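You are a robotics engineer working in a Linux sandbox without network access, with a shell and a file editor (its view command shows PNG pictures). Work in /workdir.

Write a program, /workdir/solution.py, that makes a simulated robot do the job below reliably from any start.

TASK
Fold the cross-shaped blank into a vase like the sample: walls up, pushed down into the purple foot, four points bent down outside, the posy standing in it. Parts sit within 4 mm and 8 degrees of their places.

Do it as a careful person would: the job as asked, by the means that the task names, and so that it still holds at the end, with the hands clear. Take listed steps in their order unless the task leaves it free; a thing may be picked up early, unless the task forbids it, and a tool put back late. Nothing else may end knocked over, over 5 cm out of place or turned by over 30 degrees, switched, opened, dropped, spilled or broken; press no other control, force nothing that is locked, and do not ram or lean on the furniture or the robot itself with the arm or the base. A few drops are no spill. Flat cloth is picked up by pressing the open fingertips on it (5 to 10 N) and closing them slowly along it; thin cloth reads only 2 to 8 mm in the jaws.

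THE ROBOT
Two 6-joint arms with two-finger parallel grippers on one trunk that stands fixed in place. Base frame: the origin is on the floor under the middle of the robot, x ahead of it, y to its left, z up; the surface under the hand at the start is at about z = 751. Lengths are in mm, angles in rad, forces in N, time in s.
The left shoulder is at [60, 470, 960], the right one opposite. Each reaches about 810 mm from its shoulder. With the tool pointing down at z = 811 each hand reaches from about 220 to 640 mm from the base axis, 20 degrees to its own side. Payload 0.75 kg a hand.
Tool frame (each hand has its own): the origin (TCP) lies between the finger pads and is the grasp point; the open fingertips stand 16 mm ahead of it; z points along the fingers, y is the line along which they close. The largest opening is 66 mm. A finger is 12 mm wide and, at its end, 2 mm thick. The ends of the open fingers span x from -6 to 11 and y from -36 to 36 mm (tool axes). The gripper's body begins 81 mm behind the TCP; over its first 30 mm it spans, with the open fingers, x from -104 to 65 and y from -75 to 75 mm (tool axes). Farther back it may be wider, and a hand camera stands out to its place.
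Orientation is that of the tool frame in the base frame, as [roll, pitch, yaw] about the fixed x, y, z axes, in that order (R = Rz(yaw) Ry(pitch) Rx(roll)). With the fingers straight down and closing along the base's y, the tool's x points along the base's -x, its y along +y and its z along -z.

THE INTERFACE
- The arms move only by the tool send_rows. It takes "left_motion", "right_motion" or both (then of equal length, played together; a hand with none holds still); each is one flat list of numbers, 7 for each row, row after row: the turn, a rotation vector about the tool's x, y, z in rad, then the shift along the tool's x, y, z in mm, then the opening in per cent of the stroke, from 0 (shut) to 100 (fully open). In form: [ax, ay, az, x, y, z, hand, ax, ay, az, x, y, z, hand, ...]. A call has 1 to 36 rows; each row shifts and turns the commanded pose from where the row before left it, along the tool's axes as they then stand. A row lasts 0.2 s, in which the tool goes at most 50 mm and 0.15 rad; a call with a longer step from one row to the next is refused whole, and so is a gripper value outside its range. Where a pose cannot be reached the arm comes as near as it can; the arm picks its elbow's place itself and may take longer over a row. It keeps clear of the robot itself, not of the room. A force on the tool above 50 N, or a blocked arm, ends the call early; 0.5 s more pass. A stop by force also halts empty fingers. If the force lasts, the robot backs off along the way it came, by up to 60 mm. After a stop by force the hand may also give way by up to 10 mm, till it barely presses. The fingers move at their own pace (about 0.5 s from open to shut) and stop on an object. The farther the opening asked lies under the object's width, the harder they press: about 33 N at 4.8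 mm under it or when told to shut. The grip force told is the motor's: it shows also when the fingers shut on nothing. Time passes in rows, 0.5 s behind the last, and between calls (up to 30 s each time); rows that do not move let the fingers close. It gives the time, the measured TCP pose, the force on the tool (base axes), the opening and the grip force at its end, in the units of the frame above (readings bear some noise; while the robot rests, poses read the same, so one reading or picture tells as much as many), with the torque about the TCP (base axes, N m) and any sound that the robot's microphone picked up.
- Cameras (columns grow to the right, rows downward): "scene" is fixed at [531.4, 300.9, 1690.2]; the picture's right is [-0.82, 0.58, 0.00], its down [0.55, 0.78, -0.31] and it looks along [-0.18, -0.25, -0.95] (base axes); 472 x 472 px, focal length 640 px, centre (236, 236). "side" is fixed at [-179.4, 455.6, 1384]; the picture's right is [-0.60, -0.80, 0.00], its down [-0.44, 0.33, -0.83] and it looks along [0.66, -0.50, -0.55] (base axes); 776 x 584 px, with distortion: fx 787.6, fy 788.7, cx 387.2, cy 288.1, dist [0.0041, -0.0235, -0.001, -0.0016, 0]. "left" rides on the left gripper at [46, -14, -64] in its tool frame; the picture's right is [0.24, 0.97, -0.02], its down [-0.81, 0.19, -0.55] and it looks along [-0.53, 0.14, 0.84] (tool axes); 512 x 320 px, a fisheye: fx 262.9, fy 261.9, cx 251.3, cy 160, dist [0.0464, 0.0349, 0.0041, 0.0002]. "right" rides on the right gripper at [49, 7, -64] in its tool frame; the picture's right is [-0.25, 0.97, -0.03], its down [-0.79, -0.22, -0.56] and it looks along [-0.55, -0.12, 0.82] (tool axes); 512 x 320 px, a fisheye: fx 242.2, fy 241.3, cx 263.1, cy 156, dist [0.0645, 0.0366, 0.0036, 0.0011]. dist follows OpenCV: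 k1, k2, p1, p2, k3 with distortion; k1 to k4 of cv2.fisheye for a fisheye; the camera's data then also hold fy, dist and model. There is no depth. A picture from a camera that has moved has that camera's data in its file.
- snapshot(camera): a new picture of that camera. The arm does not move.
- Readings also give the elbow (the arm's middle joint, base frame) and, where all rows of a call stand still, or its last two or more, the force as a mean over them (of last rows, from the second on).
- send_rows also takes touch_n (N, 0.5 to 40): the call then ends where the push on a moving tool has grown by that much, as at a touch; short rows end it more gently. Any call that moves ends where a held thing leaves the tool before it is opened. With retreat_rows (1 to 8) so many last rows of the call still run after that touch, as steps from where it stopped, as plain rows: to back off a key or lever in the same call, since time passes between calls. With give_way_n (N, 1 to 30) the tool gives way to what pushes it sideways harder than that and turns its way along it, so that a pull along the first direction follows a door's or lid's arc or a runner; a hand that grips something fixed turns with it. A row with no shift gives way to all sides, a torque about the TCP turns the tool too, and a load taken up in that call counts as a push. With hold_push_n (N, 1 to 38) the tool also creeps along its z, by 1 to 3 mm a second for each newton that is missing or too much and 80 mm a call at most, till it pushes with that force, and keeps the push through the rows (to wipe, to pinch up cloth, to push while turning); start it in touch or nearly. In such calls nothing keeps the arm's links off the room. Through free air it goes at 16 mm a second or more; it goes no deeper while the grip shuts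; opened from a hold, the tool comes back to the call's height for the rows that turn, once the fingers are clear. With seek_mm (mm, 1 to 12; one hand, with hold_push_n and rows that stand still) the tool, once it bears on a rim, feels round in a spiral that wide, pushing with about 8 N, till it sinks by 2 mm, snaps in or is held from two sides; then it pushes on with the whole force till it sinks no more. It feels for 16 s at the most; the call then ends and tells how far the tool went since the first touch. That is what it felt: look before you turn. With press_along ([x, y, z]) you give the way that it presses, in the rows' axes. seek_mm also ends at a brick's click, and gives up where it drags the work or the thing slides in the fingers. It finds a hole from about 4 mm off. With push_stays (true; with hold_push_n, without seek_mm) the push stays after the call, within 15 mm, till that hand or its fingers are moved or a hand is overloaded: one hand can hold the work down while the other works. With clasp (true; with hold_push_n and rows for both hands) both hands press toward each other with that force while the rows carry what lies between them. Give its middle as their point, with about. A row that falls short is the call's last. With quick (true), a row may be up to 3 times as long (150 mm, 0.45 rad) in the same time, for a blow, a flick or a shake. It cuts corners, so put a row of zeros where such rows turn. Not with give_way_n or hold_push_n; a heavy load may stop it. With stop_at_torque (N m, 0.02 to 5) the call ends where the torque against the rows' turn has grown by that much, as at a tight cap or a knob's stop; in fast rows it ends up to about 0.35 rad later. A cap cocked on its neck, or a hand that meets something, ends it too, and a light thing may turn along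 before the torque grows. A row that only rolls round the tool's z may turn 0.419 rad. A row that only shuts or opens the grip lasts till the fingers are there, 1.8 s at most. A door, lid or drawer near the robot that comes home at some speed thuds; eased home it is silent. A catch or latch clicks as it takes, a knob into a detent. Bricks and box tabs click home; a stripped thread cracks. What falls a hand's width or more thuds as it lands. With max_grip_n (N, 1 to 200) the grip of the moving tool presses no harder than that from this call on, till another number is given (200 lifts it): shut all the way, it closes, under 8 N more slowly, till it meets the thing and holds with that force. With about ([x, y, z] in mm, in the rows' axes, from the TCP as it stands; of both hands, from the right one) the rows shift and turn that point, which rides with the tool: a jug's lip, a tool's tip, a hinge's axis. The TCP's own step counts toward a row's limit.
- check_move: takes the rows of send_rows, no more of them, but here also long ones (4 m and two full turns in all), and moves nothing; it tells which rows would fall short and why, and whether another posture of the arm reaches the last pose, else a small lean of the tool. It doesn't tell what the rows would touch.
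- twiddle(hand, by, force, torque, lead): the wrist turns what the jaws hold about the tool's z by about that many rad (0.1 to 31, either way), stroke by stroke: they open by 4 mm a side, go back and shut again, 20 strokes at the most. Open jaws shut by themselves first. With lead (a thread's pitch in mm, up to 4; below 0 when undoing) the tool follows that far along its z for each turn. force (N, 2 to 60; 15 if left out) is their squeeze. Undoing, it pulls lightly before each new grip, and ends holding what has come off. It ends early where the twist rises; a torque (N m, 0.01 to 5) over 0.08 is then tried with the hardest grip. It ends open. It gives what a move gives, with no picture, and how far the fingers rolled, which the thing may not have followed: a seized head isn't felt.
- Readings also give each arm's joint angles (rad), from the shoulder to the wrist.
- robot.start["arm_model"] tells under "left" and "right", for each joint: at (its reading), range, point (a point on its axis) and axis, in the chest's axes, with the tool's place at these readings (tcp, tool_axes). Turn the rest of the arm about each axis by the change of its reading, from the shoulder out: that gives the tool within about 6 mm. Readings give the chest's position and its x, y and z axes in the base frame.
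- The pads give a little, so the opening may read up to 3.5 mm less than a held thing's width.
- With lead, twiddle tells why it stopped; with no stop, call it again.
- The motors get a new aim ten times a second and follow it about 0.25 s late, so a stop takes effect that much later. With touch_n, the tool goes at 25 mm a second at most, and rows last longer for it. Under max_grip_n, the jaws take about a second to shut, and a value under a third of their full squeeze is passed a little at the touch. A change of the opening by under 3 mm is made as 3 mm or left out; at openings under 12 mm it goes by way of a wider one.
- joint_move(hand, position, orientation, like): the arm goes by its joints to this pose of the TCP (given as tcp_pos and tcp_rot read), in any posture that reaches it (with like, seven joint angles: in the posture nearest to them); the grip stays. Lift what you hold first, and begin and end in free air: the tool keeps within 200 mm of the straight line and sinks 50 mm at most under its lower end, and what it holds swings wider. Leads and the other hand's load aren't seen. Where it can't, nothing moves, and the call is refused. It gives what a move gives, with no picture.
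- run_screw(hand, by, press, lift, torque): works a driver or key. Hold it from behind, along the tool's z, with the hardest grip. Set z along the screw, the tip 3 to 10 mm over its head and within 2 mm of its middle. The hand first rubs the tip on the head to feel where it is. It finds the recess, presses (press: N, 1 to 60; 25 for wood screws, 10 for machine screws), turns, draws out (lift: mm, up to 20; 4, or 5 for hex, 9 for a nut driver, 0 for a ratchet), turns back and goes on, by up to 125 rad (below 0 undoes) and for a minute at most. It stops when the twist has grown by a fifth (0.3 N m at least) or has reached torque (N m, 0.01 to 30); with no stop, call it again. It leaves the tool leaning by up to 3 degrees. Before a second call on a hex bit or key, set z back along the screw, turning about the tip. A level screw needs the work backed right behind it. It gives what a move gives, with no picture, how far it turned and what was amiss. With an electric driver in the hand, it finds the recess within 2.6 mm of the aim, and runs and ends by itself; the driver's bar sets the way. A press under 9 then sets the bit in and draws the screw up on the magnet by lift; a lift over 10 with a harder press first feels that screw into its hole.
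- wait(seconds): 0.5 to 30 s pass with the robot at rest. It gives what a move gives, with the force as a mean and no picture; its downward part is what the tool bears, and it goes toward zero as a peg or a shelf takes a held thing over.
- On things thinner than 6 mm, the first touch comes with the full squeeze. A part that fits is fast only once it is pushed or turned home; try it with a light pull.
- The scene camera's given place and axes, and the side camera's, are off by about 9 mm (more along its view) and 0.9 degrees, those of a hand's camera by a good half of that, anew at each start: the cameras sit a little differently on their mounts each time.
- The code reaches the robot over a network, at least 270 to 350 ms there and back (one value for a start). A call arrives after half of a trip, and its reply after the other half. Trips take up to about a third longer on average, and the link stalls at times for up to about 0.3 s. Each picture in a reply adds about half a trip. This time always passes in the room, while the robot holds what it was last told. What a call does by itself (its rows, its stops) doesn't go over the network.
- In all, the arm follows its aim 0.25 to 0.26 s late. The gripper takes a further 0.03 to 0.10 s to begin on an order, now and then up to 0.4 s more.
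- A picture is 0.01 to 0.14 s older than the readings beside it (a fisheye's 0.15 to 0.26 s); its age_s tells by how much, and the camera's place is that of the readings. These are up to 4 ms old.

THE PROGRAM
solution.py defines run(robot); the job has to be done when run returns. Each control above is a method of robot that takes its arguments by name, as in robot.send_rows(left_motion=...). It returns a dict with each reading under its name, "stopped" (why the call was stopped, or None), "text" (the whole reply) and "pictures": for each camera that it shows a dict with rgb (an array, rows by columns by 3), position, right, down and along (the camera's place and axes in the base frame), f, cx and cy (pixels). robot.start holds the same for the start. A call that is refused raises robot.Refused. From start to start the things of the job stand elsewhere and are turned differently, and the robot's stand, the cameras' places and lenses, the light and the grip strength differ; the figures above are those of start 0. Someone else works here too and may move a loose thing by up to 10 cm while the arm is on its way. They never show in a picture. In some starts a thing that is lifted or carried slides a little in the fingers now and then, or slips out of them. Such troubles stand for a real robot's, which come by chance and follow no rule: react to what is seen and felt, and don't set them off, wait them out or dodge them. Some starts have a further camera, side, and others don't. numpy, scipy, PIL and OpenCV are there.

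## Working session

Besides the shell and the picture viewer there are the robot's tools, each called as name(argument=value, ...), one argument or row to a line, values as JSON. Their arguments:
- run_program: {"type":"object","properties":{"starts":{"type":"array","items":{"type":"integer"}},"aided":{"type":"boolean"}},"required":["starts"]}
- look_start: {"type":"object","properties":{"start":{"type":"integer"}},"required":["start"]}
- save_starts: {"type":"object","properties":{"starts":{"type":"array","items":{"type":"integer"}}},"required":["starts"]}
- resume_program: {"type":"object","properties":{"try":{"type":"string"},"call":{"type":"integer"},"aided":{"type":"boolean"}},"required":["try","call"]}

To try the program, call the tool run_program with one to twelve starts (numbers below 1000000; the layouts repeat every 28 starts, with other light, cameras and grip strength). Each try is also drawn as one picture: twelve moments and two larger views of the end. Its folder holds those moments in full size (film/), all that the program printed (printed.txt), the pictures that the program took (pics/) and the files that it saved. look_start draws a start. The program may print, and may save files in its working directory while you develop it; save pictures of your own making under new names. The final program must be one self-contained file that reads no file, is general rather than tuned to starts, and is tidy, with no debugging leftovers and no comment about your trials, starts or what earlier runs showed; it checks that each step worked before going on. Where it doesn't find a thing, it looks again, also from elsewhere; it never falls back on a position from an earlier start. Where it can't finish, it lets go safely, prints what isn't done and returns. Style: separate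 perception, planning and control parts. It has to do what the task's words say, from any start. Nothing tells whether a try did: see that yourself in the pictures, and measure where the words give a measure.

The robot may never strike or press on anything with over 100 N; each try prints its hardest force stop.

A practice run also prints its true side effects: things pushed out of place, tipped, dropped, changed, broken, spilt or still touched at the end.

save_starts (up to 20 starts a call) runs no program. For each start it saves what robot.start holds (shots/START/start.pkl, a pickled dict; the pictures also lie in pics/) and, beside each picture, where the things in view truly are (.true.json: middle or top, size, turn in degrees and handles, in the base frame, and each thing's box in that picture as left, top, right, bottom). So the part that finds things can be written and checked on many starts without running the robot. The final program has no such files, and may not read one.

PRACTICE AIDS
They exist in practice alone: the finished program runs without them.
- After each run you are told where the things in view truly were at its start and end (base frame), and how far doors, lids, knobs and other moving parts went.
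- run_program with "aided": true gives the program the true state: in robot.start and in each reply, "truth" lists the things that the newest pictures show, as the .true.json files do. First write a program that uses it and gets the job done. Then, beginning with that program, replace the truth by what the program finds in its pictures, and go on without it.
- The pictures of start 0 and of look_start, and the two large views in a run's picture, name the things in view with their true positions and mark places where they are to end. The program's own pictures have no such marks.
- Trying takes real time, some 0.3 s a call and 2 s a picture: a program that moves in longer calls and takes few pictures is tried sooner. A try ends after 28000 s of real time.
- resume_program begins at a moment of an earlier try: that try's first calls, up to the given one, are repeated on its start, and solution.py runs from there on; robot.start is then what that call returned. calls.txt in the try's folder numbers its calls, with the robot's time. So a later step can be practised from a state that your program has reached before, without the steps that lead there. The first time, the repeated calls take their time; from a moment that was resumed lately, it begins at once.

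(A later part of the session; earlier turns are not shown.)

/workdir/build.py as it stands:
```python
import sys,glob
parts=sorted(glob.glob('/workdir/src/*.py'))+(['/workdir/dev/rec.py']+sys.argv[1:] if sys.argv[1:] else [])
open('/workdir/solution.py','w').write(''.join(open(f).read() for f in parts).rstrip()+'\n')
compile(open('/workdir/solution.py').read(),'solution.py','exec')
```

run_program(
  starts=[280023,280009,308003,308004,308005,308007,308010,308012,308013,308016,308017,308026],
  aided=true,
)

```text
start 280023: the program ran to its end; ended at 978 s after 387 calls; force stops 0; side effects: none; picture: runs/044_start280023/film.png
truly, at the start (base frame, mm): purple vase foot middle [422.0, -34.0, 767.0], turned 35.0 degrees; blossom vase blank middle [338.0, 170.0, 779.0], turned -96.0 degrees; paper posy middle [338.0, -126.0, 835.0], turned -60.0 degrees; blossom vase blank right wall middle [332.0, 108.0, 779.0], turned to -0.1 degrees (shut 90.0, open 0.0); blossom vase blank front wall middle [276.0, 177.0, 779.0], turned to -0.1 degrees (shut 90.0, open 0.0); blossom vase blank back wall middle [401.0, 164.0, 779.0], turned to -0.1 degrees (shut 90.0, open 0.0); blossom vase blank left wall middle [345.0, 233.0, 779.0], turned to -0.2 degrees (shut 90.0, open 0.0); blossom vase blank right point middle [327.0, 60.0, 779.0], turned to -0.0 degrees (shut -122.0, open 0.0); blossom vase blank front point middle [228.0, 182.0, 779.0], turned to -0.0 degrees (shut -122.0, open 0.0); blossom vase blank back point middle [449.0, 159.0, 779.0], turned to -0.0 degrees (shut -122.0, open 0.0); blossom vase blank left point middle [350.0, 281.0, 779.0], turned to -0.0 degrees (shut -122.0, open 0.0); sample vase middle [441.0, -218.0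, 846.0], turned -82.0 degrees; folding board middle [357.0, 18.0, 760.0], turned -82.0 degrees; crumpled green paper ball middle [487.0, 325.0, 754.0], turned -75.0 degrees; cotton swab middle [628.0, 201.0, 780.0], turned -95.0 degrees; cotton swab middle [631.0, 208.0, 780.0], turned 18.0 degrees
truly, at the end (base frame, mm): purple vase foot middle [383.0, 50.0, 767.0], turned 22.0 degrees; paper posy middle [386.0, 47.0, 840.0], turned 24.0 degrees; crumpled green paper ball middle [487.0, 325.0, 754.0], turned -75.0 degrees; sample vase middle [441.0, -218.0, 846.0], turned -82.0 degrees; red origami paper middle [536.0, 449.0, 741.0], its own corners [[450.0, 511.0, 741.0], [475.0, 363.0, 744.0], [622.0, 387.0, 741.0], [598.0, 535.0, 744.0]], 100% lying open; wooden plaque middle [563.0, -562.0, 743.0], turned -67.0 degrees; green origami paper middle [522.0, 654.0, 741.0], its own corners [[446.0, 728.0, 744.0], [447.0, 578.0, 741.0], [597.0, 579.0, 744.0], [596.0, 729.0, 741.0]], 100% lying open; wooden plaque middle [586.0, -423.0, 743.0], turned -108.0 degrees
truly, parts that move: blossom vase blank right wall turns from 90 (shut) to 0 (open) degrees: -0.1 at the start, -0.9 to 105.5 on the way, 88.6 at the end; blossom vase blank front wall turns from 90 (shut) to 0 (open) degrees: -0.1 at the start, -0.1 to 104.5 on the way, 87.6 at the end; blossom vase blank back wall turns from 90 (shut) to 0 (open) degrees: -0.1 at the start, -0.6 to 105.9 on the way, 89.7 at the end; blossom vase blank left wall turns from 90 (shut) to 0 (open) degrees: -0.2 at the start, -0.2 to 105.9 on the way, 88.7 at the end; blossom vase blank right point turns from -122 (shut) to 0 (open) degrees: -0 at the start, -178 to -0 on the way, -107.4 at the end; blossom vase blank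 front point turns from -122 (shut) to 0 (open) degrees: -0 at the start, -178 to -0 on the way, -107.4 at the end; blossom vase blank back point turns from -122 (shut) to 0 (open) degrees: -0 at the start, -178 to -0 on the way, -107.4 at the end; blossom vase blank left point turns from -122 (shut) to 0 (open) degrees: -0 at the start, -178 to -0 on the way, -107.4 at the end
The vase is finished.

start 280009: the program ran to its end; ended at 923 s after 349 calls; force stops 0; side effects: none; picture: runs/044_start280009/film.png
truly, at the start (base frame, mm): purple vase foot middle [489.0, -49.0, 767.0], turned -124.0 degrees; blossom vase blank middle [376.0, 147.0, 780.0], turned 100.0 degrees; paper posy middle [328.0, -119.0, 836.0], turned -29.0 degrees; blossom vase blank back point middle [267.0, 128.0, 780.0], turned to -0.0 degrees (shut -122.0, open 0.0); blossom vase blank back wall middle [314.0, 136.0, 780.0], turned to -0.1 degrees (shut 90.0, open 0.0); blossom vase blank left wall middle [387.0, 84.0, 780.0], turned to -0.2 degrees (shut 90.0, open 0.0); blossom vase blank right wall middle [366.0, 209.0, 780.0], turned to -0.2 degrees (shut 90.0, open 0.0); blossom vase blank left point middle [395.0, 37.0, 780.0], turned to -0.0 degrees (shut -122.0, open 0.0); sample vase middle [433.0, -250.0, 847.0], turned -89.0 degrees; blossom vase blank right point middle [358.0, 256.0, 780.0], turned to -0.0 degrees (shut -122.0, open 0.0); blossom vase blank front wall middle [438.0, 157.0, 780.0], turned to -0.1 degrees (shut 90.0, open 0.0); folding board middle [377.0, -6.0, 761.0], turned -89.0 degrees; blossom vase blank front point middle [486.0, 165.0, 780.0], turned to -0.0 degrees (shut -122.0, open 0.0); crumpled green paper ball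 middle [555.0, 186.0, 755.0], turned -93.0 degrees; cotton swab middle [613.0, 103.0, 783.0], turned -75.0 degrees; cotton swab middle [614.0, 108.0, 779.0], turned -100.0 degrees
truly, at the end (base frame, mm): purple vase foot middle [315.0, 43.0, 768.0], turned -110.0 degrees; blossom vase blank middle [316.0, 43.0, 754.0], turned -20.0 degrees; paper posy middle [308.0, 47.0, 841.0], turned -101.0 degrees; sample vase middle [433.0, -250.0, 847.0], turned -89.0 degrees; wooden plaque middle [527.0, -533.0, 744.0], turned -56.0 degrees; red origami paper middle [576.0, 377.0, 742.0], its own corners [[494.0, 444.0, 742.0], [509.0, 295.0, 745.0], [659.0, 310.0, 742.0], [643.0, 459.0, 745.0]], 100% lying open
truly, parts that move: blossom vase blank back point turns from -122 (shut) to 0 (open) degrees: -0 at the start, -178 to -0 on the way, -107.3 at the end; blossom vase blank back wall turns from 90 (shut) to 0 (open) degrees: -0.1 at the start, -0.7 to 104.1 on the way, 88.3 at the end; blossom vase blank left wall turns from 90 (shut) to 0 (open) degrees: -0.2 at the start, -1.1 to 103.3 on the way, 88 at the end; blossom vase blank right wall turns from 90 (shut) to 0 (open) degrees: -0.2 at the start, -0.3 to 103.9 on the way, 89.3 at the end; blossom vase blank left point turns from -122 (shut) to 0 (open) degrees: -0 at the start, -178 to -0 on the way, -107.4 at the end; blossom vase blank right point turns from -122 (shut) to 0 (open) degrees: -0 at the start, -178 to -0 on the way, -107.4 at the end; blossom vase blank front wall turns from 90 (shut) to 0 (open) degrees: -0.1 at the start, -0.1 to 102.8 on the way, 88.9 at the end; blossom vase blank front point turns from -122 (shut) to 0 (open) degrees: -0 at the start, -178 to -0 on the way, -107.4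 at the end
The vase is finished.

start 308003: the program ran to its end; ended at 930 s after 367 calls; force stops 0; side effects: none; picture: runs/044_start308003/film.png
truly, at the start (base frame, mm): purple vase foot middle [432.0, -56.0, 767.0], turned -73.0 degrees; blossom vase blank middle [366.0, 97.0, 779.0], turned -101.0 degrees; paper posy middle [321.0, -115.0, 834.0], turned -176.0 degrees; blossom vase blank left wall middle [378.0, 159.0, 779.0], turned to -0.2 degrees (shut 90.0, open 0.0); blossom vase blank left point middle [387.0, 206.0, 778.0], turned to -0.0 degrees (shut -122.0, open 0.0); blossom vase blank back wall middle [428.0, 85.0, 779.0], turned to -0.1 degrees (shut 90.0, open 0.0); blossom vase blank front wall middle [304.0, 109.0, 779.0], turned to -0.1 degrees (shut 90.0, open 0.0); blossom vase blank back point middle [475.0, 76.0, 779.0], turned to -0.0 degrees (shut -122.0, open 0.0); blossom vase blank right wall middle [354.0, 35.0, 779.0], turned to -0.2 degrees (shut 90.0, open 0.0); blossom vase blank front point middle [257.0, 118.0, 779.0], turned to -0.0 degrees (shut -122.0, open 0.0); blossom vase blank right point middle [345.0, -12.0, 778.0], turned to -0.0 degrees (shut -122.0, open 0.0); crumpled green paper ball middle [542.0, 159.0, 754.0], turned -103.0 degrees; sample vase middle [396.0, -300.0, 846.0], turned -93.0 degrees; folding board middle [356.0, -53.0, 759.0], turned -93.0 degrees; cotton swab middle [658.0, 19.0, 776.0], turned -115.0 degrees; red paper vase middle [657.0, 22.0, 762.0], turned -131.0 degrees
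truly, at the end (base frame, mm): 
truly, parts that move: blossom vase blank left wall turns from 90 (shut) to 0 (open) degrees: -0.2 at the start, -1.6 to 107.1 on the way, 88.7 at the end; blossom vase blank left point turns from -122 (shut) to 0 (open) degrees: -0 at the start, -178 to -0 on the way, -107.5 at the end; blossom vase blank back wall turns from 90 (shut) to 0 (open) degrees: -0.1 at the start, -0.3 to 106.2 on the way, 88.7 at the end; blossom vase blank front wall turns from 90 (shut) to 0 (open) degrees: -0.1 at the start, -0.5 to 104 on the way, 88.5 at the end; blossom vase blank back point turns from -122 (shut) to 0 (open) degrees: -0 at the start, -178 to -0 on the way, -107.5 at the end; blossom vase blank right wall turns from 90 (shut) to 0 (open) degrees: -0.2 at the start, -0.7 to 106.5 on the way, 88.6 at the end; blossom vase blank front point turns from -122 (shut) to 0 (open) degrees: -0 at the start, -178 to -0 on the way, -107.4 at the end; blossom vase blank right point turns from -122 (shut) to 0 (open) degrees: -0 at the start, -178 to -0 on the way, -107.5 at the end
The vase is finished.

start 308004: the program ran to its end; ended at 952 s after 385 calls; force stops 0; side effects: none; picture: runs/044_start308004/film.png
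truly, at the start (base frame, mm): purple vase foot middle [468.0, -91.0, 778.0], turned 127.0 degrees; blossom vase blank middle [386.0, 90.0, 790.0], turned 93.0 degrees; paper posy middle [322.0, -152.0, 846.0], turned -130.0 degrees; blossom vase blank back wall middle [323.0, 87.0, 790.0], turned to -0.1 degrees (shut 90.0, open 0.0); blossom vase blank back point middle [275.0, 85.0, 790.0], turned to -0.0 degrees (shut -122.0, open 0.0); blossom vase blank right wall middle [383.0, 153.0, 790.0], turned to -0.2 degrees (shut 90.0, open 0.0); blossom vase blank left wall middle [390.0, 28.0, 790.0], turned to -0.2 degrees (shut 90.0, open 0.0); blossom vase blank front wall middle [449.0, 94.0, 790.0], turned to -0.1 degrees (shut 90.0, open 0.0); blossom vase blank right point middle [381.0, 201.0, 790.0], turned to -0.0 degrees (shut -122.0, open 0.0); blossom vase blank left point middle [392.0, -20.0, 790.0], turned to -0.0 degrees (shut -122.0, open 0.0); blossom vase blank front point middle [497.0, 96.0, 790.0], turned to -0.0 degrees (shut -122.0, open 0.0); sample vase middle [409.0, -308.0, 857.0], turned -94.0 degrees; folding board middle [373.0, -60.0, 771.0], turned -94.0 degrees; crumpled green paper ball middle [554.0, 95.0, 765.0], turned -128.0 degrees; red origami paper middle [591.0, 266.0, 752.0], its own corners [[513.0, 338.0, 752.0], [520.0, 188.0, 755.0], [669.0, 195.0, 752.0], [663.0, 345.0, 755.0]], 100% lying open; lilac blossom paper middle [635.0, -195.0, 753.0], its own corners [[673.0, -121.0, 752.0], [669.0, -271.0, 752.0], [669.0, -271.0, 752.0], [673.0, -121.0, 752.0]], 51% lying open
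truly, at the end (base frame, mm): purple vase foot middle [430.0, -89.0, 778.0], turned 111.0 degrees; blossom vase blank middle [431.0, -89.0, 764.0], turned 21.0 degrees; paper posy middle [429.0, -82.0, 851.0], turned -160.0 degrees; sample vase middle [409.0, -307.0, 857.0], turned -94.0 degrees; wooden plaque middle [495.0, -628.0, 754.0], turned -141.0 degrees; bone folder middle [605.0, -483.0, 755.0], turned -34.0 degrees; blossom vase blank front point middle [444.0, -126.0, 835.0], turned to -107.4 degrees (shut -122.0, open 0.0); green origami paper middle [602.0, 471.0, 752.0], its own corners [[536.0, 554.0, 755.0], [519.0, 405.0, 752.0], [668.0, 388.0, 755.0], [685.0, 537.0, 752.0]], 100% lying open; blossom vase blank left point middle [393.0, -103.0, 835.0], turned to -107.5 degrees (shut -122.0, open 0.0)
truly, parts that move: blossom vase blank back wall turns from 90 (shut) to 0 (open) degrees: -0.1 at the start, -1 to 104.3 on the way, 88.9 at the end; blossom vase blank back point turns from -122 (shut) to 0 (open) degrees: -0 at the start, -178 to -0 on the way, -107.3 at the end; blossom vase blank right wall turns from 90 (shut) to 0 (open) degrees: -0.2 at the start, -0.9 to 106.3 on the way, 89.7 at the end; blossom vase blank left wall turns from 90 (shut) to 0 (open) degrees: -0.2 at the start, -0.8 to 103.9 on the way, 87.6 at the end; blossom vase blank front wall turns from 90 (shut) to 0 (open) degrees: -0.1 at the start, -0.9 to 105.5 on the way, 88.4 at the end; blossom vase blank right point turns from -122 (shut) to 0 (open) degrees: -0 at the start, -178 to -0 on the way, -107.5 at the end; blossom vase blank left point turns from -122 (shut) to 0 (open) degrees: -0 at the start, -178 to -0 on the way, -107.5 at the end; blossom vase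 blank front point turns from -122 (shut) to 0 (open) degrees: -0 at the start, -178 to -0 on the way, -107.4 at the end
The vase is finished.

start 308005: the program ran to its end; ended at 957 s after 382 calls; force stops 0; side effects: none; picture: runs/044_start308005/film.png
truly, at the start (base frame, mm): purple vase foot middle [467.0, -23.0, 766.0], turned 79.0 degrees; blossom vase blank middle [384.0, 112.0, 779.0], turned -96.0 degrees; paper posy middle [317.0, -177.0, 834.0], turned -1.0 degrees; blossom vase blank front wall middle [322.0, 118.0, 779.0], turned to -0.1 degrees (shut 90.0, open 0.0); sample vase middle [409.0, -282.0, 846.0], turned -94.0 degrees; blossom vase blank right wall middle [378.0, 49.0, 778.0], turned to -0.2 degrees (shut 90.0, open 0.0); blossom vase blank front point middle [274.0, 123.0, 778.0], turned to -0.0 degrees (shut -122.0, open 0.0); blossom vase blank right point middle [373.0, 2.0, 778.0], turned to -0.0 degrees (shut -122.0, open 0.0); blossom vase blank left wall middle [390.0, 175.0, 778.0], turned to -0.2 degrees (shut 90.0, open 0.0); blossom vase blank back wall middle [447.0, 106.0, 779.0], turned to -0.1 degrees (shut 90.0, open 0.0); blossom vase blank left point middle [395.0, 223.0, 778.0], turned to -0.0 degrees (shut -122.0, open 0.0); blossom vase blank back point middle [495.0, 101.0, 778.0], turned to -0.0 degrees (shut -122.0, open 0.0); folding board middle [374.0, -34.0, 759.0], turned -94.0 degrees; crumpled green paper ball middle [581.0, 159.0, 752.0], turned -47.0 degrees; lilac blossom paper middle [649.0, -124.0, 742.0], its own corners [[686.0, -49.0, 740.0], [684.0, -199.0, 740.0], [684.0, -199.0, 740.0], [686.0, -49.0, 740.0]], 51% lying open; bone folder middle [592.0, -375.0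, 743.0], turned 34.0 degrees
truly, at the end (base frame, mm): purple vase foot middle [411.0, -69.0, 766.0], turned 93.0 degrees; blossom vase blank middle [411.0, -69.0, 753.0], turned -177.0 degrees; paper posy middle [412.0, -75.0, 839.0], turned 8.0 degrees; sample vase middle [409.0, -282.0, 846.0], turned -94.0 degrees; wooden plaque middle [502.0, -560.0, 742.0], turned -52.0 degrees
truly, parts that move: blossom vase blank front wall turns from 90 (shut) to 0 (open) degrees: -0.1 at the start, -1 to 106.4 on the way, 88 at the end; blossom vase blank right wall turns from 90 (shut) to 0 (open) degrees: -0.2 at the start, -1.8 to 105.6 on the way, 88.7 at the end; blossom vase blank front point turns from -122 (shut) to 0 (open) degrees: -0 at the start, -178 to 0.1 on the way, -107.4 at the end; blossom vase blank right point turns from -122 (shut) to 0 (open) degrees: -0 at the start, -178 to -0 on the way, -107.5 at the end; blossom vase blank left wall turns from 90 (shut) to 0 (open) degrees: -0.2 at the start, -0.5 to 102.6 on the way, 88.5 at the end; blossom vase blank back wall turns from 90 (shut) to 0 (open) degrees: -0.1 at the start, -0.8 to 106.6 on the way, 89.2 at the end; blossom vase blank left point turns from -122 (shut) to 0 (open) degrees: -0 at the start, -178 to -0 on the way, -107.5 at the end; blossom vase blank back point turns from -122 (shut) to 0 (open) degrees: -0 at the start, -178 to -0 on the way, -107.4 at the end
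The vase is finished.

start 308007: the program ran to its end; ended at 861 s after 339 calls; force stops 0; side effects: none; picture: runs/044_start308007/film.png
truly, at the start (base frame, mm): purple vase foot middle [408.0, -130.0, 778.0], turned -58.0 degrees; blossom vase blank middle [366.0, 89.0, 790.0], turned -112.0 degrees; paper posy middle [280.0, -267.0, 846.0], turned -86.0 degrees; blossom vase blank right wall middle [343.0, 30.0, 790.0], turned to -0.2 degrees (shut 90.0, open 0.0); blossom vase blank right point middle [325.0, -14.0, 790.0], turned to -0.0 degrees (shut -122.0, open 0.0); blossom vase blank back wall middle [425.0, 66.0, 790.0], turned to -0.1 degrees (shut 90.0, open 0.0); blossom vase blank front wall middle [308.0, 112.0, 790.0], turned to -0.1 degrees (shut 90.0, open 0.0); blossom vase blank back point middle [469.0, 48.0, 790.0], turned to -0.0 degrees (shut -122.0, open 0.0); folding board middle [355.0, -63.0, 771.0], turned -95.0 degrees; blossom vase blank left wall middle [389.0, 148.0, 790.0], turned to -0.2 degrees (shut 90.0, open 0.0); blossom vase blank front point middle [263.0, 130.0, 790.0], turned to -0.0 degrees (shut -122.0, open 0.0); sample vase middle [387.0, -311.0, 857.0], turned -95.0 degrees; blossom vase blank left point middle [407.0, 192.0, 790.0], turned to -0.0 degrees (shut -122.0, open 0.0); bone folder middle [573.0, -401.0, 755.0], turned -50.0 degrees; wooden plaque middle [476.0, -545.0, 754.0], turned -130.0 degrees; crumpled green paper ball middle [568.0, 113.0, 764.0], turned -112.0 degrees
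truly, at the end (base frame, mm): purple vase foot middle [411.0, -126.0, 778.0], turned -60.0 degrees; blossom vase blank middle [411.0, -126.0, 764.0], turned 30.0 degrees; paper posy middle [407.0, -128.0, 851.0], turned -59.0 degrees; sample vase middle [387.0, -312.0, 857.0], turned -95.0 degrees; wooden plaque middle [476.0, -545.0, 754.0], turned -130.0 degrees; blossom vase blank left point middle [377.0, -145.0, 835.0], turned to -107.5 degrees (shut -122.0, open 0.0); wooden plaque middle [412.0, -688.0, 754.0], turned -127.0 degrees; blossom vase blank front point middle [431.0, -161.0, 835.0], turned to -107.4 degrees (shut -122.0, open 0.0); bone folder middle [573.0, -401.0, 755.0], turned -50.0 degrees; blossom vase blank left wall middle [388.0, -139.0, 801.0], turned to 89.0 degrees (shut 90.0, open 0.0); blossom vase blank front wall middle [424.0, -150.0, 801.0], turned to 87.8 degrees (shut 90.0, open 0.0)
truly, parts that move: blossom vase blank right wall turns from 90 (shut) to 0 (open) degrees: -0.2 at the start, -0.7 to 101.8 on the way, 88.3 at the end; blossom vase blank right point turns from -122 (shut) to 0 (open) degrees: -0 at the start, -178 to -0 on the way, -107.6 at the end; blossom vase blank back wall turns from 90 (shut) to 0 (open) degrees: -0.1 at the start, -0.6 to 102.3 on the way, 89.4 at the end; blossom vase blank front wall turns from 90 (shut) to 0 (open) degrees: -0.1 at the start, -0.1 to 98.8 on the way, 87.8 at the end; blossom vase blank back point turns from -122 (shut) to 0 (open) degrees: -0 at the start, -178 to -0 on the way, -107.3 at the end; blossom vase blank left wall turns from 90 (shut) to 0 (open) degrees: -0.2 at the start, -1.4 to 103.7 on the way, 89 at the end; blossom vase blank front point turns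 from -122 (shut) to 0 (open) degrees: -0 at the start, -178 to -0 on the way, -107.4 at the end; blossom vase blank left point turns from -122 (shut) to 0 (open) degrees: -0 at the start, -178 to -0 on the way, -107.5 at the end
The vase is finished.

start 308010: the program ran to its end; ended at 875 s after 354 calls; force stops 0; side effects: none; picture: runs/044_start308010/film.png
truly, at the start (base frame, mm): purple vase foot middle [424.0, -162.0, 774.0], turned 30.0 degrees; blossom vase blank middle [373.0, 22.0, 786.0], turned -73.0 degrees; paper posy middle [298.0, -202.0, 842.0], turned -12.0 degrees; blossom vase blank front wall middle [312.0, 4.0, 786.0], turned to -0.1 degrees (shut 90.0, open 0.0); blossom vase blank right wall middle [391.0, -38.0, 786.0], turned to -0.1 degrees (shut 90.0, open 0.0); blossom vase blank left wall middle [354.0, 83.0, 786.0], turned to -0.2 degrees (shut 90.0, open 0.0); blossom vase blank back wall middle [433.0, 41.0, 786.0], turned to -0.1 degrees (shut 90.0, open 0.0); blossom vase blank front point middle [266.0, -10.0, 786.0], turned to -0.0 degrees (shut -122.0, open 0.0); blossom vase blank right point middle [405.0, -84.0, 786.0], turned to -0.0 degrees (shut -122.0, open 0.0); blossom vase blank left point middle [340.0, 129.0, 786.0], turned to -0.0 degrees (shut -122.0, open 0.0); blossom vase blank back point middle [479.0, 55.0, 786.0], turned to -0.0 degrees (shut -122.0, open 0.0); sample vase middle [400.0, -377.0, 853.0], turned -94.0 degrees; folding board middle [365.0, -130.0, 767.0], turned -94.0 degrees; crumpled green paper ball middle [554.0, 162.0, 760.0], turned -100.0 degrees; bone folder middle [585.0, -446.0, 750.0], turned -9.0 degrees; cotton swab middle [679.0, -63.0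, 788.0], turned -46.0 degrees
truly, at the end (base frame, mm): purple vase foot middle [428.0, -100.0, 774.0], turned 15.0 degrees; blossom vase blank middle [427.0, -100.0, 760.0], turned -165.0 degrees; paper posy middle [429.0, -108.0, 847.0], turned 18.0 degrees; sample vase middle [400.0, -377.0, 853.0], turned -94.0 degrees; wooden plaque middle [486.0, -592.0, 750.0], turned -74.0 degrees; bone folder middle [585.0, -446.0, 750.0], turned -9.0 degrees; blossom vase blank back point middle [438.0, -139.0, 831.0], turned to -107.4 degrees (shut -122.0, open 0.0); blossom vase blank right point middle [390.0, -110.0, 831.0], turned to -107.5 degrees (shut -122.0, open 0.0); wooden plaque middle [431.0, -739.0, 750.0], turned -97.0 degrees
truly, parts that move: blossom vase blank front wall turns from 90 (shut) to 0 (open) degrees: -0.1 at the start, -0.9 to 103.8 on the way, 89.8 at the end; blossom vase blank right wall turns from 90 (shut) to 0 (open) degrees: -0.1 at the start, -0.8 to 104.1 on the way, 88.6 at the end; blossom vase blank left wall turns from 90 (shut) to 0 (open) degrees: -0.2 at the start, -0.3 to 105.9 on the way, 88.7 at the end; blossom vase blank back wall turns from 90 (shut) to 0 (open) degrees: -0.1 at the start, -0.7 to 102.5 on the way, 87.5 at the end; blossom vase blank front point turns from -122 (shut) to 0 (open) degrees: -0 at the start, -178 to -0 on the way, -107.4 at the end; blossom vase blank right point turns from -122 (shut) to 0 (open) degrees: -0 at the start, -178 to -0 on the way, -107.5 at the end; blossom vase blank left point turns from -122 (shut) to 0 (open) degrees: -0 at the start, -178 to -0 on the way, -107.5 at the end; blossom vase blank back point turns from -122 (shut) to 0 (open) degrees: -0 at the start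, -178 to -0 on the way, -107.4 at the end
The vase is finished.

start 308012: the program ran to its end; ended at 921 s after 352 calls; force stops 0; side effects: none; picture: runs/044_start308012/film.png
truly, at the start (base frame, mm): purple vase foot middle [463.0, -40.0, 770.0], turned -156.0 degrees; blossom vase blank middle [336.0, 124.0, 783.0], turned 104.0 degrees; paper posy middle [303.0, -183.0, 839.0], turned 178.0 degrees; blossom vase blank left wall middle [352.0, 63.0, 783.0], turned to -0.2 degrees (shut 90.0, open 0.0); blossom vase blank back wall middle [275.0, 108.0, 783.0], turned to -0.1 degrees (shut 90.0, open 0.0); blossom vase blank left point middle [364.0, 16.0, 783.0], turned to -0.0 degrees (shut -122.0, open 0.0); blossom vase blank front wall middle [398.0, 139.0, 783.0], turned to -0.1 degrees (shut 90.0, open 0.0); blossom vase blank right wall middle [321.0, 185.0, 783.0], turned to -0.2 degrees (shut 90.0, open 0.0); blossom vase blank back point middle [229.0, 97.0, 783.0], turned to -0.0 degrees (shut -122.0, open 0.0); blossom vase blank front point middle [444.0, 151.0, 783.0], turned to -0.0 degrees (shut -122.0, open 0.0); blossom vase blank right point middle [309.0, 231.0, 783.0], turned to -0.0 degrees (shut -122.0, open 0.0); folding board middle [353.0, -25.0, 764.0], turned -85.0 degrees; cotton swab middle [605.0, 157.0, 784.0], turned -94.0 degrees; cotton swab middle [608.0, 158.0, 784.0], turned 24.0 degrees; cotton swab middle [608.0, 165.0, 784.0], turned 19.0 degrees; cotton swab middle [613.0, 152.0, 784.0], turned -3.0 degrees
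truly, at the end (base frame, mm): purple vase foot middle [377.0, -41.0, 771.0], turned -174.0 degrees; blossom vase blank middle [377.0, -41.0, 757.0], turned -174.0 degrees; paper posy middle [377.0, -33.0, 844.0], turned -176.0 degrees; sample vase middle [425.0, -265.0, 850.0], turned -85.0 degrees; red origami paper middle [541.0, 411.0, 745.0], its own corners [[454.0, 473.0, 745.0], [479.0, 325.0, 748.0], [627.0, 349.0, 745.0], [602.0, 497.0, 748.0]], 100% lying open; wooden plaque middle [560.0, -485.0, 747.0], turned -26.0 degrees; bone folder middle [567.0, -394.0, 748.0], turned 140.0 degrees; crumpled green paper ball middle [536.0, 298.0, 758.0], turned -85.0 degrees
truly, parts that move: blossom vase blank left wall turns from 90 (shut) to 0 (open) degrees: -0.2 at the start, -1.5 to 101.6 on the way, 88.6 at the end; blossom vase blank back wall turns from 90 (shut) to 0 (open) degrees: -0.1 at the start, -0.6 to 104.5 on the way, 88.9 at the end; blossom vase blank left point turns from -122 (shut) to 0 (open) degrees: -0 at the start, -178 to -0 on the way, -107.4 at the end; blossom vase blank front wall turns from 90 (shut) to 0 (open) degrees: -0.1 at the start, -1.4 to 105.2 on the way, 88.4 at the end; blossom vase blank right wall turns from 90 (shut) to 0 (open) degrees: -0.2 at the start, -0.2 to 106.6 on the way, 88.7 at the end; blossom vase blank back point turns from -122 (shut) to 0 (open) degrees: -0 at the start, -178 to -0 on the way, -107.4 at the end; blossom vase blank front point turns from -122 (shut) to 0 (open) degrees: -0 at the start, -178 to -0 on the way, -107.3 at the end; blossom vase blank right point turns from -122 (shut) to 0 (open) degrees: -0 at the start, -178 to -0 on the way, -107.5 at the end
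The vase is finished.

start 308013: the program ran to its end; ended at 898 s after 351 calls; force stops 0; side effects: none; picture: runs/044_start308013/film.png
truly, at the start (base frame, mm): purple vase foot middle [442.0, -109.0, 782.0], turned 119.0 degrees; blossom vase blank middle [351.0, 134.0, 794.0], turned 75.0 degrees; paper posy middle [310.0, -167.0, 849.0], turned -104.0 degrees; blossom vase blank left wall middle [334.0, 73.0, 794.0], turned to -0.1 degrees (shut 90.0, open 0.0); blossom vase blank back wall middle [290.0, 151.0, 794.0], turned to -0.1 degrees (shut 90.0, open 0.0); blossom vase blank front wall middle [412.0, 117.0, 794.0], turned to -0.1 degrees (shut 90.0, open 0.0); blossom vase blank right wall middle [368.0, 195.0, 794.0], turned to -0.2 degrees (shut 90.0, open 0.0); blossom vase blank left point middle [322.0, 27.0, 794.0], turned to -0.0 degrees (shut -122.0, open 0.0); blossom vase blank back point middle [244.0, 164.0, 794.0], turned to -0.0 degrees (shut -122.0, open 0.0); blossom vase blank front point middle [458.0, 105.0, 794.0], turned to -0.0 degrees (shut -122.0, open 0.0); blossom vase blank right point middle [381.0, 241.0, 794.0], turned to -0.0 degrees (shut -122.0, open 0.0); folding board middle [347.0, -21.0, 774.0], turned -91.0 degrees; crumpled green paper ball middle [508.0, 256.0, 769.0], turned -132.0 degrees; sample vase middle [396.0, -267.0, 861.0], turned -91.0 degrees; cotton swab middle [609.0, 26.0, 797.0], turned -65.0 degrees; cotton swab middle [609.0, 31.0, 793.0], turned -91.0 degrees
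truly, at the end (base frame, mm): purple vase foot middle [306.0, -4.0, 782.0], turned 106.0 degrees; paper posy middle [299.0, -5.0, 854.0], turned -73.0 degrees; sample vase middle [396.0, -267.0, 861.0], turned -91.0 degrees; wooden plaque middle [485.0, -532.0, 757.0], turned -29.0 degrees; bone folder middle [547.0, -331.0, 759.0], turned 41.0 degrees; red origami paper middle [561.0, 364.0, 756.0], its own corners [[482.0, 435.0, 755.0], [490.0, 285.0, 759.0], [639.0, 292.0, 755.0], [632.0, 442.0, 759.0]], 100% lying open; crumpled green paper ball middle [508.0, 256.0, 769.0], turned -132.0 degrees; green origami paper middle [570.0, 569.0, 756.0], its own corners [[504.0, 651.0, 759.0], [487.0, 502.0, 755.0], [636.0, 486.0, 759.0], [653.0, 635.0, 755.0]], 100% lying open; eraser middle [590.0, -506.0, 761.0], turned -48.0 degrees; wooden plaque middle [485.0, -710.0, 757.0], turned -85.0 degrees
truly, parts that move: blossom vase blank left wall turns from 90 (shut) to 0 (open) degrees: -0.1 at the start, -0.8 to 103.6 on the way, 88.6 at the end; blossom vase blank back wall turns from 90 (shut) to 0 (open) degrees: -0.1 at the start, -0.3 to 104.3 on the way, 88.7 at the end; blossom vase blank front wall turns from 90 (shut) to 0 (open) degrees: -0.1 at the start, -0.5 to 104.2 on the way, 88.6 at the end; blossom vase blank right wall turns from 90 (shut) to 0 (open) degrees: -0.2 at the start, -0.6 to 103.3 on the way, 88.7 at the end; blossom vase blank left point turns from -122 (shut) to 0 (open) degrees: -0 at the start, -178 to -0 on the way, -107.5 at the end; blossom vase blank back point turns from -122 (shut) to 0 (open) degrees: -0 at the start, -178 to -0 on the way, -107.4 at the end; blossom vase blank front point turns from -122 (shut) to 0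 (open) degrees: -0 at the start, -178 to -0 on the way, -107.4 at the end; blossom vase blank right point turns from -122 (shut) to 0 (open) degrees: -0 at the start, -178 to -0 on the way, -107.5 at the end
The vase is finished.

start 308016: the program ran to its end; ended at 932 s after 360 calls; force stops 0; side effects: none; picture: runs/044_start308016/film.png
truly, at the start (base frame, mm): purple vase foot middle [398.0, -156.0, 780.0], turned -13.0 degrees; blossom vase blank middle [348.0, 3.0, 792.0], turned -99.0 degrees; paper posy middle [277.0, -101.0, 847.0], turned 79.0 degrees; blossom vase blank left wall middle [358.0, 65.0, 792.0], turned to -0.2 degrees (shut 90.0, open 0.0); blossom vase blank front wall middle [286.0, 13.0, 792.0], turned to -0.1 degrees (shut 90.0, open 0.0); blossom vase blank back wall middle [410.0, -7.0, 792.0], turned to -0.1 degrees (shut 90.0, open 0.0); blossom vase blank right wall middle [338.0, -59.0, 792.0], turned to -0.2 degrees (shut 90.0, open 0.0); blossom vase blank left point middle [366.0, 113.0, 792.0], turned to -0.0 degrees (shut -122.0, open 0.0); blossom vase blank front point middle [238.0, 21.0, 792.0], turned to -0.0 degrees (shut -122.0, open 0.0); blossom vase blank back point middle [458.0, -15.0, 792.0], turned to -0.0 degrees (shut -122.0, open 0.0); blossom vase blank right point middle [330.0, -107.0, 792.0], turned to -0.0 degrees (shut -122.0, open 0.0); folding board middle [324.0, -145.0, 772.0], turned -98.0 degrees; crumpled green paper ball middle [522.0, 70.0, 767.0], turned -49.0 degrees; sample vase middle [339.0, -395.0, 859.0], turned -98.0 degrees; cotton swab middle [621.0, -56.0, 793.0], turned -112.0 degrees; cotton swab middle [624.0, -56.0, 793.0], turned 6.0 degrees
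truly, at the end (base frame, mm): purple vase foot middle [389.0, -174.0, 780.0], turned -2.0 degrees; blossom vase blank middle [389.0, -173.0, 766.0], turned 178.0 degrees; paper posy middle [395.0, -173.0, 853.0], turned 89.0 degrees; sample vase middle [339.0, -395.0, 859.0], turned -98.0 degrees; blossom vase blank back point middle [388.0, -214.0, 837.0], turned to -107.4 degrees (shut -122.0, open 0.0); wooden plaque middle [431.0, -621.0, 755.0], turned -72.0 degrees; blossom vase blank right point middle [350.0, -172.0, 837.0], turned to -107.5 degrees (shut -122.0, open 0.0); blossom vase blank back wall middle [388.0, -201.0, 803.0], turned to 87.3 degrees (shut 90.0, open 0.0); blossom vase blank left point middle [428.0, -175.0, 837.0], turned to -107.5 degrees (shut -122.0, open 0.0); blossom vase blank right wall middle [363.0, -172.0, 803.0], turned to 88.8 degrees (shut 90.0, open 0.0); bone folder middle [550.0, -459.0, 757.0], turned -44.0 degrees; blossom vase blank left wall middle [416.0, -174.0, 803.0], turned to 88.5 degrees (shut 90.0, open 0.0); blossom vase blank front point middle [391.0, -136.0, 837.0], turned to -107.4 degrees (shut -122.0, open 0.0); blossom vase blank front wall middle [390.0, -147.0, 803.0], turned to 90.0 degrees (shut 90.0, open 0.0); eraser middle [568.0, -627.0, 759.0], turned -58.0 degrees; wooden plaque middle [427.0, -753.0, 755.0], turned -121.0 degrees
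truly, parts that move: blossom vase blank left wall turns from 90 (shut) to 0 (open) degrees: -0.2 at the start, -0.7 to 103.4 on the way, 88.5 at the end; blossom vase blank front wall turns from 90 (shut) to 0 (open) degrees: -0.1 at the start, -0.1 to 104.2 on the way, 90 at the end; blossom vase blank back wall turns from 90 (shut) to 0 (open) degrees: -0.1 at the start, -0.1 to 104.7 on the way, 87.3 at the end; blossom vase blank right wall turns from 90 (shut) to 0 (open) degrees: -0.2 at the start, -1 to 105.2 on the way, 88.8 at the end; blossom vase blank left point turns from -122 (shut) to 0 (open) degrees: -0 at the start, -178 to -0 on the way, -107.5 at the end; blossom vase blank front point turns from -122 (shut) to 0 (open) degrees: -0 at the start, -178 to -0 on the way, -107.4 at the end; blossom vase blank back point turns from -122 (shut) to 0 (open) degrees: -0 at the start, -178 to -0 on the way, -107.4 at the end; blossom vase blank right point turns from -122 (shut) to 0 (open) degrees: -0 at the start, -178 to -0 on the way, -107.5 at the end
The vase is finished.

start 308017: the program ran to its end; ended at 925 s after 358 calls; force stops 0; side effects: none; picture: runs/044_start308017/film.png
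truly, at the start (base frame, mm): purple vase foot middle [460.0, -121.0, 782.0], turned 33.0 degrees; blossom vase blank middle [388.0, 140.0, 794.0], turned 105.0 degrees; paper posy middle [303.0, -178.0, 850.0], turned -158.0 degrees; blossom vase blank back wall middle [327.0, 123.0, 794.0], turned to -0.1 degrees (shut 90.0, open 0.0); blossom vase blank back point middle [281.0, 111.0, 794.0], turned to -0.0 degrees (shut -122.0, open 0.0); blossom vase blank left wall middle [405.0, 80.0, 794.0], turned to -0.2 degrees (shut 90.0, open 0.0); blossom vase blank right wall middle [371.0, 201.0, 794.0], turned to -0.2 degrees (shut 90.0, open 0.0); sample vase middle [404.0, -257.0, 861.0], turned -95.0 degrees; blossom vase blank left point middle [418.0, 33.0, 794.0], turned to -0.0 degrees (shut -122.0, open 0.0); blossom vase blank front wall middle [449.0, 157.0, 794.0], turned to -0.1 degrees (shut 90.0, open 0.0); blossom vase blank right point middle [358.0, 247.0, 794.0], turned to -0.0 degrees (shut -122.0, open 0.0); blossom vase blank front point middle [495.0, 170.0, 794.0], turned to -0.0 degrees (shut -122.0, open 0.0); folding board middle [371.0, -8.0, 775.0], turned -95.0 degrees; bone folder middle [591.0, -290.0, 758.0], turned -9.0 degrees; wooden plaque middle [496.0, -516.0, 758.0], turned -85.0 degrees; cotton swab middle [635.0, 167.0, 791.0], turned -94.0 degrees
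truly, at the end (base frame, mm): purple vase foot middle [337.0, -11.0, 782.0], turned 19.0 degrees; blossom vase blank middle [337.0, -11.0, 768.0], turned 19.0 degrees; paper posy middle [335.0, -3.0, 855.0], turned -162.0 degrees; sample vase middle [404.0, -257.0, 861.0], turned -95.0 degrees; wooden plaque middle [496.0, -516.0, 758.0], turned -85.0 degrees; wooden plaque middle [491.0, -647.0, 758.0], turned -81.0 degrees; crumpled green paper ball middle [538.0, 334.0, 769.0], turned -97.0 degrees; red origami paper middle [598.0, 437.0, 756.0], its own corners [[521.0, 510.0, 756.0], [525.0, 360.0, 759.0], [675.0, 364.0, 756.0], [671.0, 514.0, 759.0]], 100% lying open
truly, parts that move: blossom vase blank back wall turns from 90 (shut) to 0 (open) degrees: -0.1 at the start, -0.7 to 102.8 on the way, 88.7 at the end; blossom vase blank back point turns from -122 (shut) to 0 (open) degrees: -0 at the start, -178 to -0 on the way, -107.4 at the end; blossom vase blank left wall turns from 90 (shut) to 0 (open) degrees: -0.2 at the start, -0.9 to 103.9 on the way, 88.2 at the end; blossom vase blank right wall turns from 90 (shut) to 0 (open) degrees: -0.2 at the start, -0.2 to 106.5 on the way, 89.1 at the end; blossom vase blank left point turns from -122 (shut) to 0 (open) degrees: -0 at the start, -178 to -0 on the way, -107.5 at the end; blossom vase blank front wall turns from 90 (shut) to 0 (open) degrees: -0.1 at the start, -0.1 to 101.3 on the way, 88.5 at the end; blossom vase blank right point turns from -122 (shut) to 0 (open) degrees: -0 at the start, -178 to -0 on the way, -107.5 at the end; blossom vase blank front point turns from -122 (shut) to 0 (open) degrees: -0 at the start, -178 to -0 on the way, -107.4 at the end
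The vase is finished.

start 308026: the program ran to its end; ended at 890 s after 350 calls; force stops 0; side effects: none; picture: runs/044_start308026/film.png
truly, at the start (base frame, mm): purple vase foot middle [435.0, -39.0, 782.0], turned 176.0 degrees; blossom vase blank middle [361.0, 165.0, 794.0], turned 96.0 degrees; paper posy middle [335.0, -152.0, 849.0], turned 8.0 degrees; blossom vase blank front wall middle [423.0, 171.0, 794.0], turned to -0.1 degrees (shut 90.0, open 0.0); blossom vase blank right wall middle [354.0, 227.0, 794.0], turned to -0.2 degrees (shut 90.0, open 0.0); blossom vase blank left wall middle [367.0, 102.0, 794.0], turned to -0.2 degrees (shut 90.0, open 0.0); blossom vase blank back wall middle [298.0, 158.0, 794.0], turned to -0.1 degrees (shut 90.0, open 0.0); blossom vase blank front point middle [471.0, 177.0, 794.0], turned to -0.0 degrees (shut -122.0, open 0.0); blossom vase blank right point middle [349.0, 275.0, 794.0], turned to -0.0 degrees (shut -122.0, open 0.0); blossom vase blank left point middle [373.0, 54.0, 794.0], turned to -0.0 degrees (shut -122.0, open 0.0); blossom vase blank back point middle [250.0, 153.0, 794.0], turned to -0.0 degrees (shut -122.0, open 0.0); folding board middle [369.0, 15.0, 774.0], turned -88.0 degrees; crumpled green paper ball middle [546.0, 235.0, 769.0], turned -132.0 degrees; sample vase middle [430.0, -228.0, 861.0], turned -88.0 degrees; cotton swab middle [611.0, 106.0, 791.0], turned -35.0 degrees; cotton swab middle [609.0, 100.0, 791.0], turned -62.0 degrees
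truly, at the end (base frame, mm): purple vase foot middle [313.0, -2.0, 782.0], turned 162.0 degrees; paper posy middle [311.0, -9.0, 855.0], turned -14.0 degrees; wooden plaque middle [509.0, -487.0, 757.0], turned -77.0 degrees; sample vase middle [430.0, -228.0, 861.0], turned -88.0 degrees; red origami paper middle [569.0, 373.0, 756.0], its own corners [[487.0, 441.0, 756.0], [501.0, 292.0, 759.0], [650.0, 305.0, 756.0], [636.0, 454.0, 759.0]], 100% lying open; green origami paper middle [570.0, 578.0, 756.0], its own corners [[500.0, 658.0, 759.0], [490.0, 508.0, 756.0], [639.0, 498.0, 759.0], [650.0, 648.0, 756.0]], 100% lying open; bone folder middle [558.0, -338.0, 759.0], turned -153.0 degrees; wooden plaque middle [514.0, -692.0, 757.0], turned -102.0 degrees
truly, parts that move: blossom vase blank front wall turns from 90 (shut) to 0 (open) degrees: -0.1 at the start, -0.8 to 107.5 on the way, 88.7 at the end; blossom vase blank right wall turns from 90 (shut) to 0 (open) degrees: -0.2 at the start, -0.8 to 107 on the way, 89.1 at the end; blossom vase blank left wall turns from 90 (shut) to 0 (open) degrees: -0.2 at the start, -0.5 to 105.1 on the way, 88.2 at the end; blossom vase blank back wall turns from 90 (shut) to 0 (open) degrees: -0.1 at the start, -0.3 to 103.8 on the way, 88.6 at the end; blossom vase blank front point turns from -122 (shut) to 0 (open) degrees: -0 at the start, -178 to -0 on the way, -107.4 at the end; blossom vase blank right point turns from -122 (shut) to 0 (open) degrees: -0 at the start, -178 to -0 on the way, -107.5 at the end; blossom vase blank left point turns from -122 (shut) to 0 (open) degrees: -0 at the start, -178 to -0 on the way, -107.5 at the end; blossom vase blank back point turns from -122 (shut) to 0 (open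) degrees: -0 at the start, -178 to -0 on the way, -107.4 at the end
The vase is finished.
```

```bash
cd /workdir && cp -r src src_v5 && wc -l dev/e*.py dev/x*.py && cat dev/x1.py dev/x2.py dev/x3.py dev/x4.py dev/x6.py | cut -c1-220 | head -150
```

```text
   25 dev/e1.py
    9 dev/e2.py
   20 dev/e3.py
   10 dev/e4.py
   14 dev/e5.py
    5 dev/e6.py
   18 dev/e7.py
   20 dev/e8.py
    7 dev/e9.py
   32 dev/x1.py
   16 dev/x2.py
   29 dev/x20.py
    8 dev/x3.py
   10 dev/x4.py
   20 dev/x5.py
   31 dev/x6.py
  274 total
def trial(W, R):
    S = W.scene; arm = W.rig.arms['left']; home = arm.pose()
    roll = 1 if home[1][2, 1] > 0 else -1
    off = np.array([-3.6, -1.2, 0.8])
    def setup():
        c, y, t = tru(R); out0 = bearing(-home[1][:, 2]); out = out0 + wrap(y * DEG - out0, QUARTER)
        hold = wall_hold(roll, 0)
        def under(radius, height, pitch, gap=FULL_GAP, side=0):
            slope = rot_z(out) @ rot_y(-pitch * DEG)
            tip = c + off + radius * heading(out) + height * UP + gap / 2 * slope[:, 2] + side * slope[:, 1]
            return fingertips_at(tip, slope @ hold[1]), gap
        def say():
            p, y2, t = tru(R); lo = unplace((c + off, rot_z(out)), place(arm.pose(), FINGERTIP - [0, roll * arm.gap / 2, 0]))
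            return f'({lo[0]:.0f},{lo[2]:.0f},g{arm.gap:.0f}){(c - p) @ heading(out):.0f}/{t}'
        return under, say, c
    def back(under, c0, c):
        d = (c0 - tru(R)[0]) * [1, 1, 0]
        f = lambda *a: (shifted(under(*a)[0], d), under(*a)[1])
        arm.follow([f(70, 25, 15, 0)], 25); arm.follow([f(72, 0, 15, 66), f(90, -14, 20, 66)], 200); arm.follow([f(145, -15, 28)], 50)
    c0 = tru(R)[0]
    for name in ('fine', 'same', 'fast', 'openlift', 'fast2'):
        under, say, c = setup(); o = [name]
        if name == 'fine': arm.follow([under(145, -15, 28)], 50)
        arm.follow([under(145, -15, 28), under(115, -18, 25), under(70, -18, 22)], 50, learn=True); o.append(say())
        close = [under(70, -3, 20), under(70, 10, 18, 50), under(70, 18, 15, 14)]
        if name == 'fine':
            for s in in_between([under(70, -18, 22)] + close, 5)[1:]: arm.follow([s], 50); o.append(say())
        if name == 'same': arm.follow(close, 25)
        if name == 'fast': arm.follow([under(70, 0, 15, 66), under(70, 25, 15, 0)], 200)
        if name == 'openlift': arm.follow([under(78, -7, 15)], 25); o.append(say())
        if name == 'fast2': arm.follow([under(70, -7, 15)], 25); o.append(say())
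        o.append(say()); arm.grip(0, 200); o.append(say()); print(*o); back(under, c0, c)
def trial(W, R):
    arm = W.rig.arms['right']; home = arm.pose(); z0 = tru(R, 'foot')[0][2]
    def say(): return f"h{arm.pose()[0][2] - home[0][2]:.0f},g{arm.gap:.0f}:f{tru(R, 'foot')[0][2] - z0:.0f},c{tru(R)[0][2] - tru(R, 'foot')[0][2] + 18.5:.0f},{hinges(R)}".replace(' ', '')
    def up(h): arm.follow([(shifted(home, h * UP), arm.opening)], 30)
    o = []; up(4); o.append(say())
    for g in (14, 20, 26, 32, 38, 44):
        arm.grip(g); o.append(say())
        if tru(R, 'foot')[0][2] < z0 + 1: break
    up(8); o.append(say()); up(14); o.append(say()); arm.grip(0); o.append(say()); up(25); o.append(say())
    print(*o); up(120)
    S = W.scene; S.foot.put((tru(R, 'foot')[0] - [1, 1, 17.5], S.foot.pose()[1]))
    for spin in (-45,):
        home = shifted(fingertips_at(S.foot.position, rot_z(spin * DEG) @ home[1]), 0); o = []
        up(150); arm.move(shifted(home, 42 * UP))
        for h in (32, 28, 24, 18, 12, 4): arm.sink(shifted(home, h * UP), 15); o.append(say())
        up(150); o.append(say()); print(*o)
def trial(W, R):
    arm = min(W.rig.arms.values(), key=lambda a: a.pose()[0][2]); home = arm.pose(); z0 = tru(R, 'foot')[0][2]
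    def say(): return f"h{arm.pose()[0][2] - home[0][2]:.0f},g{arm.gap:.0f},N{W.rig.reading[arm.side + '_grip_force']:.0f}:f{tru(R, 'foot')[0][2] - z0:.0f},c{tru(R)[0][2] - tru(R, 'foot')[0][2] + 18.5:.0f},{hinges(R)}{hi
    def up(h): arm.follow([(shifted(home, h * UP), arm.opening)], 30)
    print(say())
    for h in (8, 14, 22, 32):
        up(h); print(say()); arm.grip(14); print(' open', say()); arm.grip(0); print(' shut', say())
    up(45); print(say())
def trial(W, R):
    W.scene.posy.restore(DATA['S']['posy'])
    for t in W.scene.loose[::-1]: W.scene.doubt(t)
    work(W); W.park(); print([s.result for s in STAGES if not s.done(W.scene)])
    if is_planted(W.scene):
        S = W.scene; arm, c = W.approach(best_plan([Carry(g, [S.posy.pose()] * 2) for g in leaf_grasps([0, 15, -15])], obstacles(S, *S.loose)), S.posy)
        home = c.steps()[1][0]; arm.move(home, 40); arm.grip(0, 20, rows=7)
        for d in (0, 6, 12, 0, -6, -12):
            arm.follow([(shifted(home, 3 * UP + d * heading(S.foot.yaw)), 0)], 20); R.snapshot(camera='scene')
            p, y, t = tru(R, 'posy'); f = tru(R, 'foot')[0]; print(d, ((place((p, rot_z(y * DEG)), [0, 4.6, 0]) - f) @ heading(S.foot.yaw)).round(1), t, f[:2])
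def trial(W, R):
    S = W.scene; arm = W.rig.arms['right']; home = arm.pose()
    out = 45 * DEG; roll = np.sign(home[1][:, 1] @ heading(out))
    f0 = tru(R, 'foot')[0]
    crease0 = place(home, FINGERTIP) + 20 * UP
    def at(beyond, above, gap, side=0, inner=False):
        axes = hand_axes(out + roll * QUARTER)
        crease = crease0 + (tru(R, 'foot')[0] - f0) * [1, 1, 0]
        tip = crease + beyond * heading(out) + above * UP + side * heading(out + QUARTER)
        return fingertips_at(tip - roll * gap / 2 * axes[:, 1], axes), gap
    def now(): return R.truth['blossom vase blank back point']['now']
    def release(tag):
        held, g = now(), arm.gap
        arm.grip(26); arm.follow([at(18, 12, 26)], 25); R.wait(seconds=2); print(tag, 'held', held, 'gap', g, 'rest', now())
    def enter(): arm.move(at(16, 8, 26)[0]); arm.follow([at(14, -4, 22), at(13, -12, 19), at(9, -20, 14), at(5, -20, 14)], 15)
    release('first')
    for depth in (6, 3):
        enter(); o = []
        for s in (0, 8, 16, -8, -16):
            arm.follow([at(6, -depth, 13, s)], 15); arm.grip(0, 200); R.wait(seconds=4); o.append((now(), arm.gap)); arm.grip(13)
        release(f'depth {depth} {o}')
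    enter(); arm.follow([at(6, -7, 13)], 15); arm.grip(0, 4, rows=8)
    p = arm.pose()
    try: arm.follow([(shifted(p, s * heading(out + QUARTER)), 0) for s in (15, -15, 15, -15, 0)], 40)
    except Setback as e: print(e)
    arm.grip(0, 200); release('rub')
    for _ in range(6):
        enter(); arm.grip(0, 200); arm.grip(26); arm.follow([at(18, 12, 26)], 60)
    release('six more')
    arm.grip(0); arm.move(at(1, 8, 0)[0]); arm.sink(at(1, -6, 0)[0], 25); R.wait(seconds=10); print('pressed', now(), W.rig.reading['right_ft_force']); arm.follow([at(1, 12, 0)], 30); print(now())
    arm.grip(26); enter(); arm.grip(0, 200); arm.drive([arm.joints()], push=25); R.wait(seconds=30); arm.drive([arm.joints()]); release('pinch+push')
```

```bash
cd /workdir && diff -r src src_v5 && echo same && python build.py && cp solution.py final_b.py && wc -l solution.py && awk 'length>120' solution.py && grep -n "open(\|pickle\|truth\|PREF\|print(" solution.py; python - <<'EOF'
import ast,re
s=open('/workdir/solution.py').read();t=ast.parse(s)
names=[n.name for n in ast.walk(t) if isinstance(n,(ast.FunctionDef,ast.ClassDef))]
names+=[x.id for n in ast.walk(t) if isinstance(n,ast.Assign) for tg in n.targets for x in ast.walk(tg) if isinstance(x,ast.Name) and x.id.isupper()]
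print('unused:',[n for n in set(names) if len(re.findall(r'\b'+n+r'\b',s))<2])
EOF
```

```text
same
2347 solution.py
2335:            print(f"Setback: {setback}.")
2347:    print("Not done: " + "; ".join(missing) + "." if missing else "The vase is finished.")
unused: []
```

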